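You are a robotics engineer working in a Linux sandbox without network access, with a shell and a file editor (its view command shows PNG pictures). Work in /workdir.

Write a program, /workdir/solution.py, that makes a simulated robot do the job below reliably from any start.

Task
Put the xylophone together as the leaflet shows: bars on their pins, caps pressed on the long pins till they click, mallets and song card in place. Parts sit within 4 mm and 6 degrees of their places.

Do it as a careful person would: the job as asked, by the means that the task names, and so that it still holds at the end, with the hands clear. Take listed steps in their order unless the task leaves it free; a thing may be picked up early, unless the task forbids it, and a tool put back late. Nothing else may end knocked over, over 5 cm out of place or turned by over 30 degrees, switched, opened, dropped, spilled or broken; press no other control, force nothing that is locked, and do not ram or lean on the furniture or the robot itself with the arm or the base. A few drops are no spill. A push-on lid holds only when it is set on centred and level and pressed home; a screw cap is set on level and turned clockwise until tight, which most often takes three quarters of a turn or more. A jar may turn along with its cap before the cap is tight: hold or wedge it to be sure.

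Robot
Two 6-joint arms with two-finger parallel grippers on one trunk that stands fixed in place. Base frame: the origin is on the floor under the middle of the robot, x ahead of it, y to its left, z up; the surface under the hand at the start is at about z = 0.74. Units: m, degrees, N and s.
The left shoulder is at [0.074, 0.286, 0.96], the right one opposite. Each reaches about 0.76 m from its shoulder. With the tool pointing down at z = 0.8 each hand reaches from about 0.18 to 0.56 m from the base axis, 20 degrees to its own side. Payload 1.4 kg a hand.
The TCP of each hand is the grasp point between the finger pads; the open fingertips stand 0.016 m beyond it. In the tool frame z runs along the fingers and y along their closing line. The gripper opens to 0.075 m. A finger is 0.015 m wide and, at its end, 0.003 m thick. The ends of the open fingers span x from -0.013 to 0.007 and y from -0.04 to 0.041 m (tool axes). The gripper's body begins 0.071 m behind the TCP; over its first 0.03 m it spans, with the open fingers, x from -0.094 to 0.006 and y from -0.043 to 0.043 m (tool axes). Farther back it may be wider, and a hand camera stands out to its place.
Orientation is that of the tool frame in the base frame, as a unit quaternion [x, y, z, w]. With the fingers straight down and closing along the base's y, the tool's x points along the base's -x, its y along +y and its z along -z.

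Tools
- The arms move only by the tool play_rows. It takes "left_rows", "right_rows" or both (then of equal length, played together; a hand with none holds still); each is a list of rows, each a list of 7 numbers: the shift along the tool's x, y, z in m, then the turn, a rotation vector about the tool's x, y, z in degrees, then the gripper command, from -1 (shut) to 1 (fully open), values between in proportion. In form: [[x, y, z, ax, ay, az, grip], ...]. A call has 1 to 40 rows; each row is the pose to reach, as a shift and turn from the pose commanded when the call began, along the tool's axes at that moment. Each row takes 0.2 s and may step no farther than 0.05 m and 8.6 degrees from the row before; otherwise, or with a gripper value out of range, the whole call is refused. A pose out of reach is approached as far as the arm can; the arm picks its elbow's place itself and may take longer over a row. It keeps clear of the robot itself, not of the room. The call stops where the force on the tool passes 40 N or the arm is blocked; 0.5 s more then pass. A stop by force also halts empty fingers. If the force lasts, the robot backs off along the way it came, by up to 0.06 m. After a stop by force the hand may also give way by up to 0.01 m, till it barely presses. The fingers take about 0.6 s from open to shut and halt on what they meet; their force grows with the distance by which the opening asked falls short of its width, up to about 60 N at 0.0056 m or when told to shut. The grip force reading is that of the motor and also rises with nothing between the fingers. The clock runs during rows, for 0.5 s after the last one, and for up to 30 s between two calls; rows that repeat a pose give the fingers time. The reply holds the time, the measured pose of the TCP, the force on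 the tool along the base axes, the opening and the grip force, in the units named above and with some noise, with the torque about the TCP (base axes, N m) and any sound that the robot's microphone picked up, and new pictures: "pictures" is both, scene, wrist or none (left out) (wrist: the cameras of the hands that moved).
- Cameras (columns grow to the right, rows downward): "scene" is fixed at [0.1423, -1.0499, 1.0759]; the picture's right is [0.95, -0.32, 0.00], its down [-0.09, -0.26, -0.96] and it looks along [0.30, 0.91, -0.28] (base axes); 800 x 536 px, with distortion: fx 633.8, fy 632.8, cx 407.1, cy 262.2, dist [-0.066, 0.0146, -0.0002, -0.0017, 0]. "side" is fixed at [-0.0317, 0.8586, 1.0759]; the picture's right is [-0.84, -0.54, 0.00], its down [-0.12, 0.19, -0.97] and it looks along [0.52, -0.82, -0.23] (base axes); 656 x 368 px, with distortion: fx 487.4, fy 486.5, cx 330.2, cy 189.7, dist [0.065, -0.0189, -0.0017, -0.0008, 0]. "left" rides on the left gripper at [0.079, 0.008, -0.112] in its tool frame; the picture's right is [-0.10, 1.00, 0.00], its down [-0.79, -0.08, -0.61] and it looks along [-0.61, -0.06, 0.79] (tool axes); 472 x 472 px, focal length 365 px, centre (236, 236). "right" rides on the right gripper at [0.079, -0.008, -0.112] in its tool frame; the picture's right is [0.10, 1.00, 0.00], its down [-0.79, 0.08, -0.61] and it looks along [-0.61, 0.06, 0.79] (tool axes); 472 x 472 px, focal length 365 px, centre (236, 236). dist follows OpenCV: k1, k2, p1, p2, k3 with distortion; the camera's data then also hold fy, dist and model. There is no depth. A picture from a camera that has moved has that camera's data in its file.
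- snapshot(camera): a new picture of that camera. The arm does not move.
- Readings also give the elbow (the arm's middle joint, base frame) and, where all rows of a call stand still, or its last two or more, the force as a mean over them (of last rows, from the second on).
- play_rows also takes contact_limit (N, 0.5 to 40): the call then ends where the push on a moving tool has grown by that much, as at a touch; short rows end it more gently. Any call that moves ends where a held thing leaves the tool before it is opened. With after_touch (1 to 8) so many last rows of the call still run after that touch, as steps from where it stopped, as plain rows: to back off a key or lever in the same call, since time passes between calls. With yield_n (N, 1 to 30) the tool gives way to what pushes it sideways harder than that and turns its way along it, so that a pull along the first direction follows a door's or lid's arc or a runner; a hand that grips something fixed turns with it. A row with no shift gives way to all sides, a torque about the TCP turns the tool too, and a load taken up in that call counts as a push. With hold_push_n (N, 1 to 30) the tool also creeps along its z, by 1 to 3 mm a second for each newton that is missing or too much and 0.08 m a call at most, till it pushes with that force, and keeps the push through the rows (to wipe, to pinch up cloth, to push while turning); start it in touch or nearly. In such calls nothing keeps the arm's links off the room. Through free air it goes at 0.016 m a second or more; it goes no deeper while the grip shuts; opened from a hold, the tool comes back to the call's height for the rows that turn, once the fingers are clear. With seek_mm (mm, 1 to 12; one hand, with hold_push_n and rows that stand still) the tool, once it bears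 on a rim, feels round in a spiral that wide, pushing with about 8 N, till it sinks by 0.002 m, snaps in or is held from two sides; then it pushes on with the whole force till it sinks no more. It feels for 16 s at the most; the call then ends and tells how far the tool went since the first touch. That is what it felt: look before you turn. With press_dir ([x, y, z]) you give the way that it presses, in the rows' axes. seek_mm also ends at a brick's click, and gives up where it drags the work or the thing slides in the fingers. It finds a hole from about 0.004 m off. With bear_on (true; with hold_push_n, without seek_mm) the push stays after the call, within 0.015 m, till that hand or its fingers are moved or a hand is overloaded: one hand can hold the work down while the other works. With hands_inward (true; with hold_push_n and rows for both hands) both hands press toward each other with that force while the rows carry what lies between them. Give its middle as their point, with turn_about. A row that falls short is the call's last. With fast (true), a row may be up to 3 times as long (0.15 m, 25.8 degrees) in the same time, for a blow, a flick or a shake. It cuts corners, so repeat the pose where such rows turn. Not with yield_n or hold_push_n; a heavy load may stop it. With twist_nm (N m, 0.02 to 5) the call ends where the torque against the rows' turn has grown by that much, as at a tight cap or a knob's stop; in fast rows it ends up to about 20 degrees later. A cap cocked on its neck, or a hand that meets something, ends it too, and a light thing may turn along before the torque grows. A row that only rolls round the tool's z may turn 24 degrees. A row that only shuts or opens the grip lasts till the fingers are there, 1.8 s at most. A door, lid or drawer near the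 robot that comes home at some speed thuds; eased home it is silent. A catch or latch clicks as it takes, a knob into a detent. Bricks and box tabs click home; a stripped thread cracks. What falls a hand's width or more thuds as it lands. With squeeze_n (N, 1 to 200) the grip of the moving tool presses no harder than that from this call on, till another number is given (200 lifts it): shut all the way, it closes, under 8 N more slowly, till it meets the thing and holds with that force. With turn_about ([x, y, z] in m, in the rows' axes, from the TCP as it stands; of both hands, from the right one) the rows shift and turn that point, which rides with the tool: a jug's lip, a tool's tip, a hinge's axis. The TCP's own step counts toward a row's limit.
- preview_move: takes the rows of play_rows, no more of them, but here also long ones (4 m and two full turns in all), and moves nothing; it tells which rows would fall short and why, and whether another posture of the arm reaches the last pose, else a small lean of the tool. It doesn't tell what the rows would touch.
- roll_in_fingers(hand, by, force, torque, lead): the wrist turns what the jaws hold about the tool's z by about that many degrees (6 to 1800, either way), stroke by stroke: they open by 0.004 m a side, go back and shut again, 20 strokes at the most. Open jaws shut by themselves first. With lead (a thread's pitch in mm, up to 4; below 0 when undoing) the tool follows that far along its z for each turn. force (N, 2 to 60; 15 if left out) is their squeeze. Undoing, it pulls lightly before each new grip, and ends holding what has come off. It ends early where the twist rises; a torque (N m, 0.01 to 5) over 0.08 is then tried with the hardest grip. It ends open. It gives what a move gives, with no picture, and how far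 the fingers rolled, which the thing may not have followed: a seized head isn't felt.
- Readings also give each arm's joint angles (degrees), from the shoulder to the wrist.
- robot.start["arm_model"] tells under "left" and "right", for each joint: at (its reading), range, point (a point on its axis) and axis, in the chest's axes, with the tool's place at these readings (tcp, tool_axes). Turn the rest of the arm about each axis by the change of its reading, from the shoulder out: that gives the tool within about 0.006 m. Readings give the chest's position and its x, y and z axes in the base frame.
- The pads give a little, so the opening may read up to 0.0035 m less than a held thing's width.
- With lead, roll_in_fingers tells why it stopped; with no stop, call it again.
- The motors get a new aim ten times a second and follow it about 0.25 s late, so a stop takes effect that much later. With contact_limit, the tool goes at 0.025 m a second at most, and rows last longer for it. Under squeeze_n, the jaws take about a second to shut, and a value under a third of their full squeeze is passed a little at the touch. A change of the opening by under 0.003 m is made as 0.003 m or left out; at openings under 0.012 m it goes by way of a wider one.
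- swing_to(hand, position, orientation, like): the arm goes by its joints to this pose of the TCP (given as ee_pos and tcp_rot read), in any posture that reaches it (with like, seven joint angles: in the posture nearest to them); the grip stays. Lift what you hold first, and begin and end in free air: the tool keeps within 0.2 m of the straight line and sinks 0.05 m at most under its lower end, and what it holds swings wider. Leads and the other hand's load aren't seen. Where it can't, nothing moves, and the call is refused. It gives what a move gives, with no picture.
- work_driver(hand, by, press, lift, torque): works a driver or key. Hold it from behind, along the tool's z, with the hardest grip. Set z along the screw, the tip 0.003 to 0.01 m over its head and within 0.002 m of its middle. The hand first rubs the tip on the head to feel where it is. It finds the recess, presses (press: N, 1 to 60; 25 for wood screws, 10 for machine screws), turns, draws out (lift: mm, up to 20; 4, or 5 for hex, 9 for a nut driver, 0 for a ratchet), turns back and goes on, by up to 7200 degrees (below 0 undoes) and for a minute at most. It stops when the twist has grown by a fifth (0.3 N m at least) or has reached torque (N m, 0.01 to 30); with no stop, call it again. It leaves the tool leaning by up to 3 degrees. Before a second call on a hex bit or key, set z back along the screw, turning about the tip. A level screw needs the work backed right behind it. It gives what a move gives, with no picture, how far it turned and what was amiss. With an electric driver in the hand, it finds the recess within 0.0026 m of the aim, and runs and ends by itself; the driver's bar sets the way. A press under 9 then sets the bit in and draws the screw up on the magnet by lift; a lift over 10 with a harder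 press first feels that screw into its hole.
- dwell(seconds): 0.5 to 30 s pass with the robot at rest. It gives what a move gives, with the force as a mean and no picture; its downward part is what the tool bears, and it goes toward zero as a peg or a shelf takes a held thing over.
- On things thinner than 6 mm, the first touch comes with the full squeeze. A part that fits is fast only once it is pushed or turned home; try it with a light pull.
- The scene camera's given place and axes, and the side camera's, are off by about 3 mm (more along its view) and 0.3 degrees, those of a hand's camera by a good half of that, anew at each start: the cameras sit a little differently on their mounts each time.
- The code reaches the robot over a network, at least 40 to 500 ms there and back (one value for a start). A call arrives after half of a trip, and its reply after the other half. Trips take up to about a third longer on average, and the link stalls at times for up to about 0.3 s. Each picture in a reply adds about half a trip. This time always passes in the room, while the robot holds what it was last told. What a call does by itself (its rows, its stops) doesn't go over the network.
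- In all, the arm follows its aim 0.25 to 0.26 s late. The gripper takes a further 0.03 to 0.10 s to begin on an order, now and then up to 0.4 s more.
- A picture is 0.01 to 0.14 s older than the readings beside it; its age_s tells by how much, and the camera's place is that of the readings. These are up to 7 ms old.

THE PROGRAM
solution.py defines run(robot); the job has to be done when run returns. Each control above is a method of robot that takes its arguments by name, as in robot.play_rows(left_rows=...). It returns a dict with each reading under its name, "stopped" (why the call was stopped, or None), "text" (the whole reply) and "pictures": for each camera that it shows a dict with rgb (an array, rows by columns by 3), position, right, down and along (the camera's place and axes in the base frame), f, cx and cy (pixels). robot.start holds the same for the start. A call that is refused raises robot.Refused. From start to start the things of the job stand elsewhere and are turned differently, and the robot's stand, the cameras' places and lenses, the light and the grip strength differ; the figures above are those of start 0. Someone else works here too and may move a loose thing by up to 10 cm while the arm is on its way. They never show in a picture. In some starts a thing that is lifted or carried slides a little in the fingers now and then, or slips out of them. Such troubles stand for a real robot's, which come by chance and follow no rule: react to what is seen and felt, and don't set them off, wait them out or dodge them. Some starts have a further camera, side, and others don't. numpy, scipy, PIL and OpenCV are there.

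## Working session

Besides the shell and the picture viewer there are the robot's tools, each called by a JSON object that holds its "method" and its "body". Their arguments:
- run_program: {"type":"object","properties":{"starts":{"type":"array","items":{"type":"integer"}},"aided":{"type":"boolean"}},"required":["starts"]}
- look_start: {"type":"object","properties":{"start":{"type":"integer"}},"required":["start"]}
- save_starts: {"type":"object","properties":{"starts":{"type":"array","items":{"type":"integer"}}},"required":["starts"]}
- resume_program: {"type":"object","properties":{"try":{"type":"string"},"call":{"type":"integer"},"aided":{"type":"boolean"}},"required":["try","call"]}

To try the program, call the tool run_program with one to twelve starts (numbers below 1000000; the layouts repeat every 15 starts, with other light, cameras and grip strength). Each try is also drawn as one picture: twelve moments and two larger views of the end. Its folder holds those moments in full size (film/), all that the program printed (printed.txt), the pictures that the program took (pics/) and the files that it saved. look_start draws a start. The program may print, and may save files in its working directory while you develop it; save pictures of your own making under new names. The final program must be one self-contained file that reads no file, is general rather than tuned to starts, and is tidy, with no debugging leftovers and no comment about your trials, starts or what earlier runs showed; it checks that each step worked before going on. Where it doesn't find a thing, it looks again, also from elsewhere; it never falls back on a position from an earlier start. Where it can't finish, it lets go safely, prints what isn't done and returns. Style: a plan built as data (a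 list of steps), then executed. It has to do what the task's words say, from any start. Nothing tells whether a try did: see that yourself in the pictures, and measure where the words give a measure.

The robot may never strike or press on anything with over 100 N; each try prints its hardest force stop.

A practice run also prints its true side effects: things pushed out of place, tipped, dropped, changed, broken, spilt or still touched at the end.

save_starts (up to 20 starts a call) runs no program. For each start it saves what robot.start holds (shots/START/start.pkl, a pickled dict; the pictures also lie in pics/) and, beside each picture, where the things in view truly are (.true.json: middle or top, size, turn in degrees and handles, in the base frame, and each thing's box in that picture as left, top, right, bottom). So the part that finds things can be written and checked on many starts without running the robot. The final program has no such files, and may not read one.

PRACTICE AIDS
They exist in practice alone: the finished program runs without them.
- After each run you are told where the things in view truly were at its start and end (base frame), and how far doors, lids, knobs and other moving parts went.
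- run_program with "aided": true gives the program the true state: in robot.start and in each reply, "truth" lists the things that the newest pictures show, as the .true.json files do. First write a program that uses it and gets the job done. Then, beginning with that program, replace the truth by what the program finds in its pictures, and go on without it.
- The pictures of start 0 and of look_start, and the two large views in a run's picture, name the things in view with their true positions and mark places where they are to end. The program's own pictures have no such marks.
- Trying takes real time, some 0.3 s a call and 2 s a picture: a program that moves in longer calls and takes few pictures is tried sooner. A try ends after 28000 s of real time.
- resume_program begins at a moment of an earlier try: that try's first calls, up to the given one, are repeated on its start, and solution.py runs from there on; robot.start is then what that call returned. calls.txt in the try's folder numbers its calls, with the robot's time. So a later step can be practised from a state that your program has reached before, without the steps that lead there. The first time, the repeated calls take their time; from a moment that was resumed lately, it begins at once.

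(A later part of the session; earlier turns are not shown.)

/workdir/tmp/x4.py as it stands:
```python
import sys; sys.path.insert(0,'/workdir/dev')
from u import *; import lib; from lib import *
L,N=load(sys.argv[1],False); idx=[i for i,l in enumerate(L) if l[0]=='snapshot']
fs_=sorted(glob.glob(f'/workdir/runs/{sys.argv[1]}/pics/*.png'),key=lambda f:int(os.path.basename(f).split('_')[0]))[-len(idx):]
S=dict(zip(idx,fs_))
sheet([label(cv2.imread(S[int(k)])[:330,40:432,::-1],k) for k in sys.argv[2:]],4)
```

```bash
cd /workdir/runs/026_start99; cat printed.txt | head; grep -v -E " (line|base|held|TRY|press|lowered|poise|sight|shut|toppled\?) " notes.txt | cut -c1-170 | head -170
```

```text
0 GRASP cap 1 left [0.4383 0.3995 0.74  ] tilt 10 cost 0.2 to [0.5138 0.263  0.789 ]
13 DROP cap 1 [340.  500.  775.8  67.2 -16.4  26.3]
17 LET GO cap 1 [0.3414 0.5008 0.7949] 0.0
30 found cap 1 [308.9 460.8 739.9   0.    0.    0. ] [111]
30 GRASP cap 5 left [0.5158 0.4102 0.7399] tilt 10 cost 0.2 to [0.5138 0.263  0.789 ]
39 best [515.5 410.7 740.5   0.   -0.   -3.9] ['62/0.74', '67/0.75', '62/0.70', '68/0.77']
49 DROP cap 5 [365.  600.  772.8  57.9  23.   16.5]
53 LET GO cap 5 [0.368  0.5992 0.7926] 0.0
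124 found by sweep cap 5 [318.  546.4 741.6  -0.   -0.    0. ] [166]
124 GRASP cap 8 left [0.3835 0.3682 0.7399] tilt 10 cost 0.3 to [0.5138 0.263  0.789 ]
134 best [383.  368.5 740.4   0.   -0.   -0.9] ['55/0.65', '68/0.77', '63/0.70', '71/0.89']
144 DROP cap 8 [490.  350.  769.1 -51.7 -40.5  13.2]
148 LET GO cap 8 [0.492  0.3505 0.7882] 0.0
222 found cap 8 [319.8 553.6 740.   -0.   -0.   -0. ] [26]
222 GRASP cap 8 left [0.3198 0.5536 0.74  ] tilt 20 cost 0.3 to [0.513  0.2628 0.7885]
231 best [319.9 547.6 740.6   0.    0.   -3.9] ['66/0.80', '63/0.79', '58/0.67', '68/0.81']
258 MISS cap 8 9
267 MISS cap 8 9
292 MISS cap 8 9
300 MISS cap 8 9
311 MISS cap 8 9
320 MISS cap 8 9
335 MISS cap 8 9
354 MISS cap 8 9
362 PUT cap 8 [-2.9 -1.7 -0.6 -0.3  0.8 -0.3]
365 GRASP cap 8 left [0.5121 0.3483 0.74  ] tilt 20 cost 0.4 to [0.513  0.2628 0.7885]
374 best [512.6 347.7 741.1   0.    0.    2.1] ['57/0.67', '47/0.57', '69/0.83', '50/0.56']
394 MISS cap 8 9
406 MISS cap 8 9
424 MISS cap 8 9
432 MISS cap 8 9
450 MISS cap 8 9
460 MISS cap 8 9
475 MISS cap 8 9
484 MISS cap 8 9
492 PUT cap 8 [-2.6 -2.1 -0.4 -0.2  0.7 -0. ]
495 GRASP cap 6 left [0.4341 0.3905 0.74  ] tilt 20 cost 0.4 to [0.513  0.2628 0.7885]
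505 best [433.7 390.4 740.4   0.   -0.    1.2] ['68/0.82', '72/0.86', '66/0.80', '64/0.75']
516 DROP cap 6 [290.  575.  767.8 -65.3 -10.6  75.5]
520 LET GO cap 6 [0.2901 0.5752 0.7855] 0.0
651 found by sweep cap 6 [513.6 345.2 740.   -0.    0.   -0. ] [53]
651 GRASP cap 7 left [0.2845 0.5613 0.7399] tilt 10 cost 0.8 to [0.5134 0.263  0.7885]
660 best [285.3 568.3 747.7  75.5  65.  -75.5] ['66/0.82', '66/0.85', '67/0.82', '65/0.82']
661 GRASP cap 6 left [0.5136 0.3452 0.74  ] tilt 10 cost 0.8 to [0.5134 0.263  0.7885]
670 best [513.  346.8 740.8  -0.   -0.   -2.9] ['59/0.69', '52/0.58', '60/0.69', '61/0.76']
691 MISS cap 6 9
705 MISS cap 6 9
716 MISS cap 6 9
731 MISS cap 6 9
746 MISS cap 6 9
765 MISS cap 6 9
780 MISS cap 6 9
793 MISS cap 6 9
801 PUT cap 6 [-1.6 -1.9  0.5 -0.2  0.4 -0.3]
804 GRASP cap 1 left [0.3034 0.2587 0.7398] tilt 0 cost 0.8 to [0.5134 0.263  0.7885]
813 best [301.7 258.8 740.4   0.    0.   -0.4] ['72/0.81', '70/0.86', '62/0.70', '72/0.86']
853 GRASP cap 6 left [0.5134 0.3481 0.74  ] tilt 10 cost 0.2 to [0.5096 0.2225 0.789 ]
861 best [514.5 349.5 741.3  -0.   -0.   -0.6] ['62/0.74', '57/0.63', '64/0.73', '57/0.71']
878 MISS cap 6 9
890 MISS cap 6 9
901 MISS cap 6 9
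907 MISS cap 6 9
920 MISS cap 6 9
930 MISS cap 6 9
960 MISS cap 6 9
972 MISS cap 6 9
980 PUT cap 6 [ 1.8  0.6  1.3  0.3 -0.3 -0.1]
983 GRASP cap 6 left [0.5169 0.3501 0.74  ] tilt 10 cost 0.3 to [0.5096 0.2225 0.789 ]
991 best [518.2 351.  740.9  -0.   -0.    5.3] ['64/0.76', '56/0.63', '66/0.75', '60/0.75']
1007 MISS cap 6 9
1015 MISS cap 6 9
1027 MISS cap 6 9
1046 MISS cap 6 9
1060 MISS cap 6 9
1075 MISS cap 6 9
1092 MISS cap 6 9
1110 MISS cap 6 9
1118 PUT cap 6 [-0.2 -1.8  0.9 -0.2 -0.  -0.2]
1121 GRASP cap 6 left [0.5153 0.3482 0.74  ] tilt 20 cost 0.4 to [0.5096 0.2225 0.789 ]
1130 best [517.7 348.1 741.4   0.    0.   -0.3] ['61/0.73', '65/0.78', '54/0.68', '46/0.52']
1152 MISS cap 6 9
1173 MISS cap 6 9
1183 MISS cap 6 9
1200 MISS cap 6 9
1226 MISS cap 6 9
1235 MISS cap 6 9
1257 MISS cap 6 9
1272 MISS cap 6 9
1340 PUT cap 6 [-2.2 -3.  -1.2 -0.6  0.4 -0. ]
1343 GRASP cap 8 left [0.2842 0.5615 0.7398] tilt 20 cost 0.5 to [0.5111 0.2227 0.7885]
1352 best [285.6 568.2 747.7  75.2  65.3 -75.2] ['63/0.81', '54/0.87', '66/0.84', '46/0.70']
1353 GRASP cap 4 left [0.3091 0.4616 0.7401] tilt 20 cost 0.5 to [0.5111 0.2227 0.7885]
1362 best [302.1 456.6 747.4 -20.   88.4  20. ] ['52/0.87', '62/0.78', '55/0.87', '49/0.74']
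1363 GRASP cap 6 left [0.2864 0.3995 0.74  ] tilt 20 cost 0.6 to [0.5111 0.2227 0.7885]
1373 best [286.3 403.4 741.5  -0.    0.    1.1] ['61/0.73', '66/0.76', '55/0.67', '61/0.73']
1397 MISS cap 6 9
1425 MISS cap 6 9
1445 MISS cap 6 9
1462 MISS cap 6 9
1478 MISS cap 6 9
1490 MISS cap 6 9
1518 MISS cap 6 9
1531 MISS cap 6 9
1599 PUT cap 6 [-2.2 -4.1 -0.2 -0.9  0.3  0.2]
1602 GRASP cap 8 left [0.2838 0.5616 0.7398] tilt 20 cost 0.5 to [0.511  0.2228 0.7886]
1611 best [285.  567.4 747.5  75.4  65.2 -75.3] ['66/0.85', '55/0.89', '64/0.81', '46/0.71']
1612 GRASP cap 5 left [0.3088 0.4613 0.7401] tilt 20 cost 0.6 to [0.511  0.2228 0.7886]
1621 best [302.3 456.5 747.3 -20.9  88.2  20.9] ['51/0.84', '66/0.84', '53/0.84', '53/0.75']
1622 GRASP cap 6 left [0.2855 0.3987 0.74  ] tilt 20 cost 0.6 to [0.511  0.2228 0.7886]
1631 best [288.2 399.6 741.1   0.    0.   -0.1] ['62/0.76', '62/0.71', '60/0.67', '60/0.75']
1660 MISS cap 6 9
1678 MISS cap 6 9
1689 MISS cap 6 9
1698 MISS cap 6 9
1710 MISS cap 6 9
1727 MISS cap 6 9
1753 MISS cap 6 9
1842 PUT cap 6 [-5.1  2.4 -1.6  0.5  1.4 -0. ]
1845 GRASP cap 5 left [0.2847 0.5613 0.7398] tilt 10 cost 0.8 to [0.511  0.2228 0.7885]
1853 best [285.  567.8 747.6  75.3  65.2 -75.3] ['64/0.80', '69/0.88', '68/0.84', '64/0.81']
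1854 GRASP cap 3 left [0.3092 0.4614 0.7401] tilt 10 cost 0.8 to [0.511  0.2228 0.7885]
1862 best [301.9 457.  747.7 -19.5  88.5  19.5] ['55/0.89', '50/0.76', '54/0.87', '65/0.80']
1863 GRASP cap 6 left [0.3096 0.3981 0.74  ] tilt 10 cost 0.8 to [0.511  0.2228 0.7885]
1871 best [308.9 397.3 741.2   0.   -0.    1.4] ['65/0.76', '54/0.68', '58/0.64', '60/0.75']
1898 MISS cap 6 9
1910 MISS cap 6 9
1931 MISS cap 6 9
1942 MISS cap 6 9
1955 MISS cap 6 9
1964 MISS cap 6 9
1982 MISS cap 6 9
2002 MISS cap 6 9
2004 GRASP cap 6 left [0.511  0.2227 0.8046] tilt 10 cost 0.2 to [0.5086 0.1828 0.7885]
2013 best [ 522.3  215.1  748.5 -111.7   27.7  111.7] ['43/0.60', '44/0.56']
2014 LET GO cap 6 [0.4886 0.2353 0.8593] 0.0
2099 NOT FOUND cap 6 False []
2099 GRASP cap 2 left [0.6782 0.4592 0.7399] tilt 45 cost 2.2 to [0.515 0.45  0.74 ]
2102 best [677.2 460.  741.5   0.    0.    0.1] ['69/0.86']
2115 PUT cap 2 [-3.5 -2.  -1.5  0.1  1.  -0.1]
2118 GRASP cap 2 left [0.5122 0.4471 0.74  ] tilt 10 cost 0.2 to [0.5086 0.1828 0.7885]
2127 best [513.  447.9 740.7   0.   -0.   -2. ] ['62/0.74', '70/0.84', '64/0.73', '64/0.71']
2140 DROP cap 2 [415.  500.  765.7  66.9   8.6  27.7]
2144 LET GO cap 2 [0.4138 0.5    0.7834] 0.0
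2156 found cap 2 [414.1 503.2 740.6  -0.    0.    0. ] [136]
2156 GRASP cap 2 left [0.4141 0.5032 0.7406] tilt 10 cost 0.3 to [0.5086 0.1828 0.7885]
2165 best [415.2 503.3 740.5   0.   -0.   -0.1] ['64/0.75', '65/0.72', '65/0.74', '65/0.72']
2197 GRASP cap 3 left [0.3019 0.457  0.7477] tilt 25 cost 0.2 to [0.34   0.475  0.7428]
2205 best [300.9 456.  747.9 -20.   88.4  20. ] ['57/0.88', '60/0.94', '60/0.91', '59/0.92']
2218 PUT cap 3 [-3.9 -0.8 -3.9 -0.1  1.2 -0.2]
2227 found cap 3 [337.7 472.7 740.3  -0.    0.   -0. ] [82]
2227 GRASP cap 3 left [0.3377 0.4727 0.7403] tilt 10 cost 0.3 to [0.506  0.1424 0.789 ]
2235 best [338.1 474.1 740.7  -0.   -0.   -2.7] ['60/0.71', '55/0.67', '70/0.80', '67/0.81']
2263 GRASP cap 7 right [ 0.4302 -0.4412  0.7401] tilt 30 cost 2.7 to [0.5029 0.1024 0.789 ]
2273 best [ 429.7 -441.4  740.9   -0.     0.     1.8] ['53/0.65', '43/0.52', '54/0.66', '47/0.57']
2297 GRASP cap 4 right [ 0.5793 -0.3837  0.7401] tilt 30 cost 1.5 to [0.5019 0.0617 0.789 ]
2305 best [ 579.9 -384.4  741.4    0.    -0.    -4.1] ['52/0.63', '45/0.55', '52/0.63', '58/0.71']
2338 GRASP cap 5 left [0.285  0.5678 0.7476] tilt 43 cost 0.4 to [0.29   0.575  0.7428]
2350 best [285.7 568.1 747.2  75.7  64.9 -75.7] ['69/0.80', '64/0.81', '72/0.87', '58/0.94']
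2363 PUT cap 5 [-2.7  2.4 -1.5  0.6  0.9 -0. ]
2372 found cap 5 [294.  585.5 739.9  -0.   -0.    0. ] [84]
2372 GRASP cap 5 left [0.294  0.5855 0.7399] tilt 20 cost 0.6 to [0.4992 0.0229 0.789 ]
2381 best [294.5 586.8 740.3  -0.   -0.   -0.1] ['64/0.78', '61/0.73', '65/0.79', '69/0.83']
2410 best [758.9 -79.6 741.9  -0.   -0.   -4. ] ['57/0.71']
2415 down [ 0.  -4.8  2.5 -1.8  0.   0.1] [ 0.4603  0.1868 -4.9933]
2417 drag [-1.3586  0.1959 -6.5101]
2418 drag [-3.111  -0.039  -6.3667]
2419 drag [-3.6311  0.3941 -6.582 ]
2420 drag [-3.946  -0.1769 -6.3268]
2421 drag [-3.7706  0.4987 -6.6286]
2422 drag [-3.1773  0.6346 -6.3564]
```

```bash
cd /workdir; python3 tmp/x4.py 026_start99 231 374 670 861; cd dev; cat final.py; python3 final.py; wc -l ../solution.py; python3 -m py_compile ../solution.py && echo ok; cp ../solution.py ../tmp/final_027.py; diff ../tmp/final_022.py ../solution.py
```

```text
"""Builds /workdir/solution.py from the sources, without the development notes."""
import ast, glob, re, sys
src = ''.join(open(f).read() for f in sorted(glob.glob('/workdir/dev/[a-h]_*.py')))
lines = [l for l in src.split('\n') if not l.rstrip().endswith('# dev') and not re.match(r'\s*(if [^:]*: )?note\(', l)]
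out = '\n'.join(lines)
tree = ast.parse(out)
assert 'note(' not in out and '# dev' not in out
open(sys.argv[1] if len(sys.argv) > 1 else '/workdir/solution.py', 'w').write(out)
names = [n.id for n in ast.walk(tree) if isinstance(n, ast.Name) and isinstance(n.ctx, ast.Load)] + [n.attr for n in ast.walk(tree) if isinstance(n, ast.Attribute) and isinstance(n.ctx, ast.Load)]
for n in ast.walk(tree):
    if isinstance(n, (ast.FunctionDef, ast.ClassDef)) and n.name not in names and not n.name.startswith('__'): print('unused def', n.name)
    if isinstance(n, ast.Name) and isinstance(n.ctx, ast.Store) and n.id not in names and n.id != '_': print('unused name', n.id, n.lineno)
    if isinstance(n, ast.Attribute) and isinstance(n.ctx, ast.Store) and n.attr not in names: print('unused attr', n.attr, n.lineno)
for f in ast.walk(tree):
    if isinstance(f, ast.FunctionDef):
        loads = {n.id for n in ast.walk(f) if isinstance(n, ast.Name) and isinstance(n.ctx, ast.Load)}
        for n in ast.walk(f):
            if isinstance(n, ast.Name) and isinstance(n.ctx, ast.Store) and n.id not in loads and n.id != '_': print('unused local', f.name, n.id, n.lineno)
        for a in f.args.args:
            if a.arg not in loads and a.arg != 'self': print('unused arg', f.name, a.arg)
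print(len(lines), 'lines; longer than 120:', sum(len(l) > 120 for l in lines), '; longest', max(map(len, lines)))
2282 lines; longer than 120: 0 ; longest 120
2281 ../solution.py
ok
186a187,189
> # A cap that lies on its side, and one that leans on its rim so little that it falls upright, over their spots.
> ON_ITS_SIDE = pose(ry(90), (-CAP_HEIGHT / 2, 0, CAP_RADIUS))
> ON_ITS_RIM = pose(ry(22), (0, 0, CAP_RADIUS * np.sin(np.radians(22))))
289a293
>     strayed is how far along the frame it has ended from where it was aimed.
295c299
<         self.T, self.seat, self.lost = None, None, True
---
>         self.T, self.seat, self.lost, self.strayed = None, None, True, 0.0
300a305,308
>     @property
>     def toppled(self):
>         return self.kind == "cap" and self.T[2, 2] < 0.5
> 
855a864,869
> def level_spread(spread, T):
>     """A spread along and about level axes, as a covariance in the axes of the pose T."""
>     A = adjoint(pose(T[:3, :3].T))
>     return A @ np.diag(spread ** 2) @ A.T
> 
> 
964c978,979
<             return [(1.0, shifted(self.stand.T, UP * 0.006))] if self.stand.T is not None else []
---
>             places = [None if self.stand.T is None else shifted(self.stand.T, UP * 0.006), thing.T]
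>             return [(1.0, T) for T in places + [self.frame.T @ seat_of(thing)] if T is not None]
1505a1521,1536
>     def stand_up(self, cap):
>         """A carry that turns a toppled cap till it leans on its rim, or None."""
>         others, moves = self.obstacles(cap), []
>         spots, cramp = self.free_spots(cap, others)
>         goals = (spots[:, None] @ TURNS["cap"] @ ON_ITS_RIM).reshape(-1, 4, 4)
>         costs = np.repeat(cramp, len(TURNS["cap"])) + 5 * norm((goals - cap.T)[:, :2, 3])
>         for arm in self.arms:
>             for heading, tilt in ((0, -25), (0, -17), (180, 43), (180, 51)):
>                 grasp = inv(ON_ITS_SIDE) @ fingertip_pose((0, 0, 0.0025), heading, tilt)
>                 cost = costs + self.strain(arm, cap.T[None] @ grasp) + self.strain(arm, goals @ grasp)
>                 for k in np.argsort(cost)[:min(np.isfinite(cost).sum(), 20)]:
>                     openings, near = self.room(cap, np.array([cap.T, goals[k]]) @ grasp, others)
>                     if near.min() > 0.002:
>                         moves.append(Move(arm, cap, grasp, np.eye(4), goals[k], openings[0], cost[k]))
>         return min(moves, key=lambda move: move.cost, default=None)
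> 
1525c1556
<         for path, tracks, hooked in ways_to_draw(thing, inward) if now > 20 else ():
---
>         for path, tracks, hooked in ways_to_draw(thing, inward) if now > 20 and not thing.toppled else ():
1549a1581,1582
>         if thing.toppled:
>             return self.stand_up(thing)
1672a1706
> ROLLED = np.array([0.003, 0.003, 0.0012, 0.004, 0.004, 0.15])
1683a1718,1719
>     """busy is the arm at work and move what it is about. It is wary once something has gone wrong with a cap."""
> 
1688c1724
<         self.busy, self.move, self.replans = None, None, 0
---
>         self.busy, self.move, self.replans, self.wary = None, None, 0, False
1718c1754
<     def look_at(self, arm, point, distances, count):
---
>     def look_at(self, arm, point, distances, count, lowest=0.86):
1723c1759
<         poses = poses[(self.planner.strain(arm, poses) < 1.6) & (poses[:, 2, 3] > 0.86) & (poses[:, 0, 3] < 0.6)]
---
>         poses = poses[(self.planner.strain(arm, poses) < 1.6) & (poses[:, 2, 3] > lowest) & (poses[:, 0, 3] < 0.6)]
1752a1789,1790
>         if thing.toppled:
>             return recognise(look, thing, thing.T, level_spread(ROLLED, thing.T), others)
1760a1799,1813
>     def see_if_toppled(self, cap, look):
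>         """Looks from several sides how a cap stands or lies, and goes back unless that calls for a new plan."""
>         def fits(T):
>             return list(filter(None, (recognise(look, cap, T, level_spread(ROLLED, T)) for look in looks)))
> 
>         arm, before, grip, middle = look.arm, look.arm.T, look.arm.grip, (cap.T @ cap.boxes[0].T)[:3, 3]
>         looks = [look] + self.look_at(arm, middle, (0.2, 0.23), 3, 0.81)
>         poses = [flat(*middle[:2])] + [flat(*middle[:2], yaw) @ ON_ITS_SIDE for yaw in range(0, 360, 15)]
>         best = max(map(fits, poses), key=lambda found: sum(fit.seen * fit.share for fit in found))
>         if best and best[0].T[:3, 2] @ cap.T[:3, 2] < 0.9:
>             cap.T, self.move = best[0].T, None
>             raise Setback(f"the {cap.name} " + ("lies on its side" if cap.toppled else "stands upright"))
>         arm.grip = grip
>         self.travel(arm, before)
> 
1771a1825,1826
>         if thing.kind == "cap" and (self.wary or not fit or fit.share < 0.6):
>             self.see_if_toppled(thing, look)
1847a1903,1905
>             if thing.kind != "bar":
>                 strayed = thing.strayed + np.clip(thing.seat[0, 0] * offset[0], -0.0012, 0.0012)
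>                 thing.strayed = np.clip(strayed, -0.0024, 0.0024)
1865c1923,1925
<         arm.set_grip(0, squeeze_n=SQUEEZE[thing.kind])
---
>         # The fingers may hold the thing even if a jolt stops the call.
>         with suppress(Setback):
>             arm.set_grip(0, squeeze_n=SQUEEZE[thing.kind])
1900a1961,1965
>     def lead(self, arm, T):
>         """The shift along its seat T that a mallet or a card needs at first, as the shoulder lowers it on an arc."""
>         out, along = T[:3, 3] - PAN_AXIS[arm.hand], T[:3, 0] * (arm.held.kind in ("mallet", "card"))
>         return 0.004 * -out[2] * (out @ along) / norm(out[:2]) ** 2 * along
> 
1947c2012
<             F, free = self.line_up(arm, base, F, seat, UP * entry + nudge)
---
>             F, free = self.line_up(arm, base, F, seat, UP * entry + nudge + self.lead(arm, F @ seat))
1979c2044,2045
<         F = self.insert(arm, frame, seat)
---
>         aim = shifted(seat, (-thing.strayed, 0, 0))
>         F = self.insert(arm, frame, aim)
1981c2047
<             self.press_home(arm, F @ seat)
---
>             self.press_home(arm, F @ aim)
1983c2049
<             self.even_out(arm, F @ seat)
---
>             self.even_out(arm, F @ aim)
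2039a2106
>             toppled = move.thing.toppled
2041a2109,2111
>             if toppled:
>                 move.thing.lose()
>                 self.find(move.thing)
2095c2165,2167
<         self.planner.shunned += [self.move] * (self.move is not None)
---
>         if self.move:
>             self.planner.shunned.append(self.move)
>             self.wary |= self.move.thing.kind == "cap"
```

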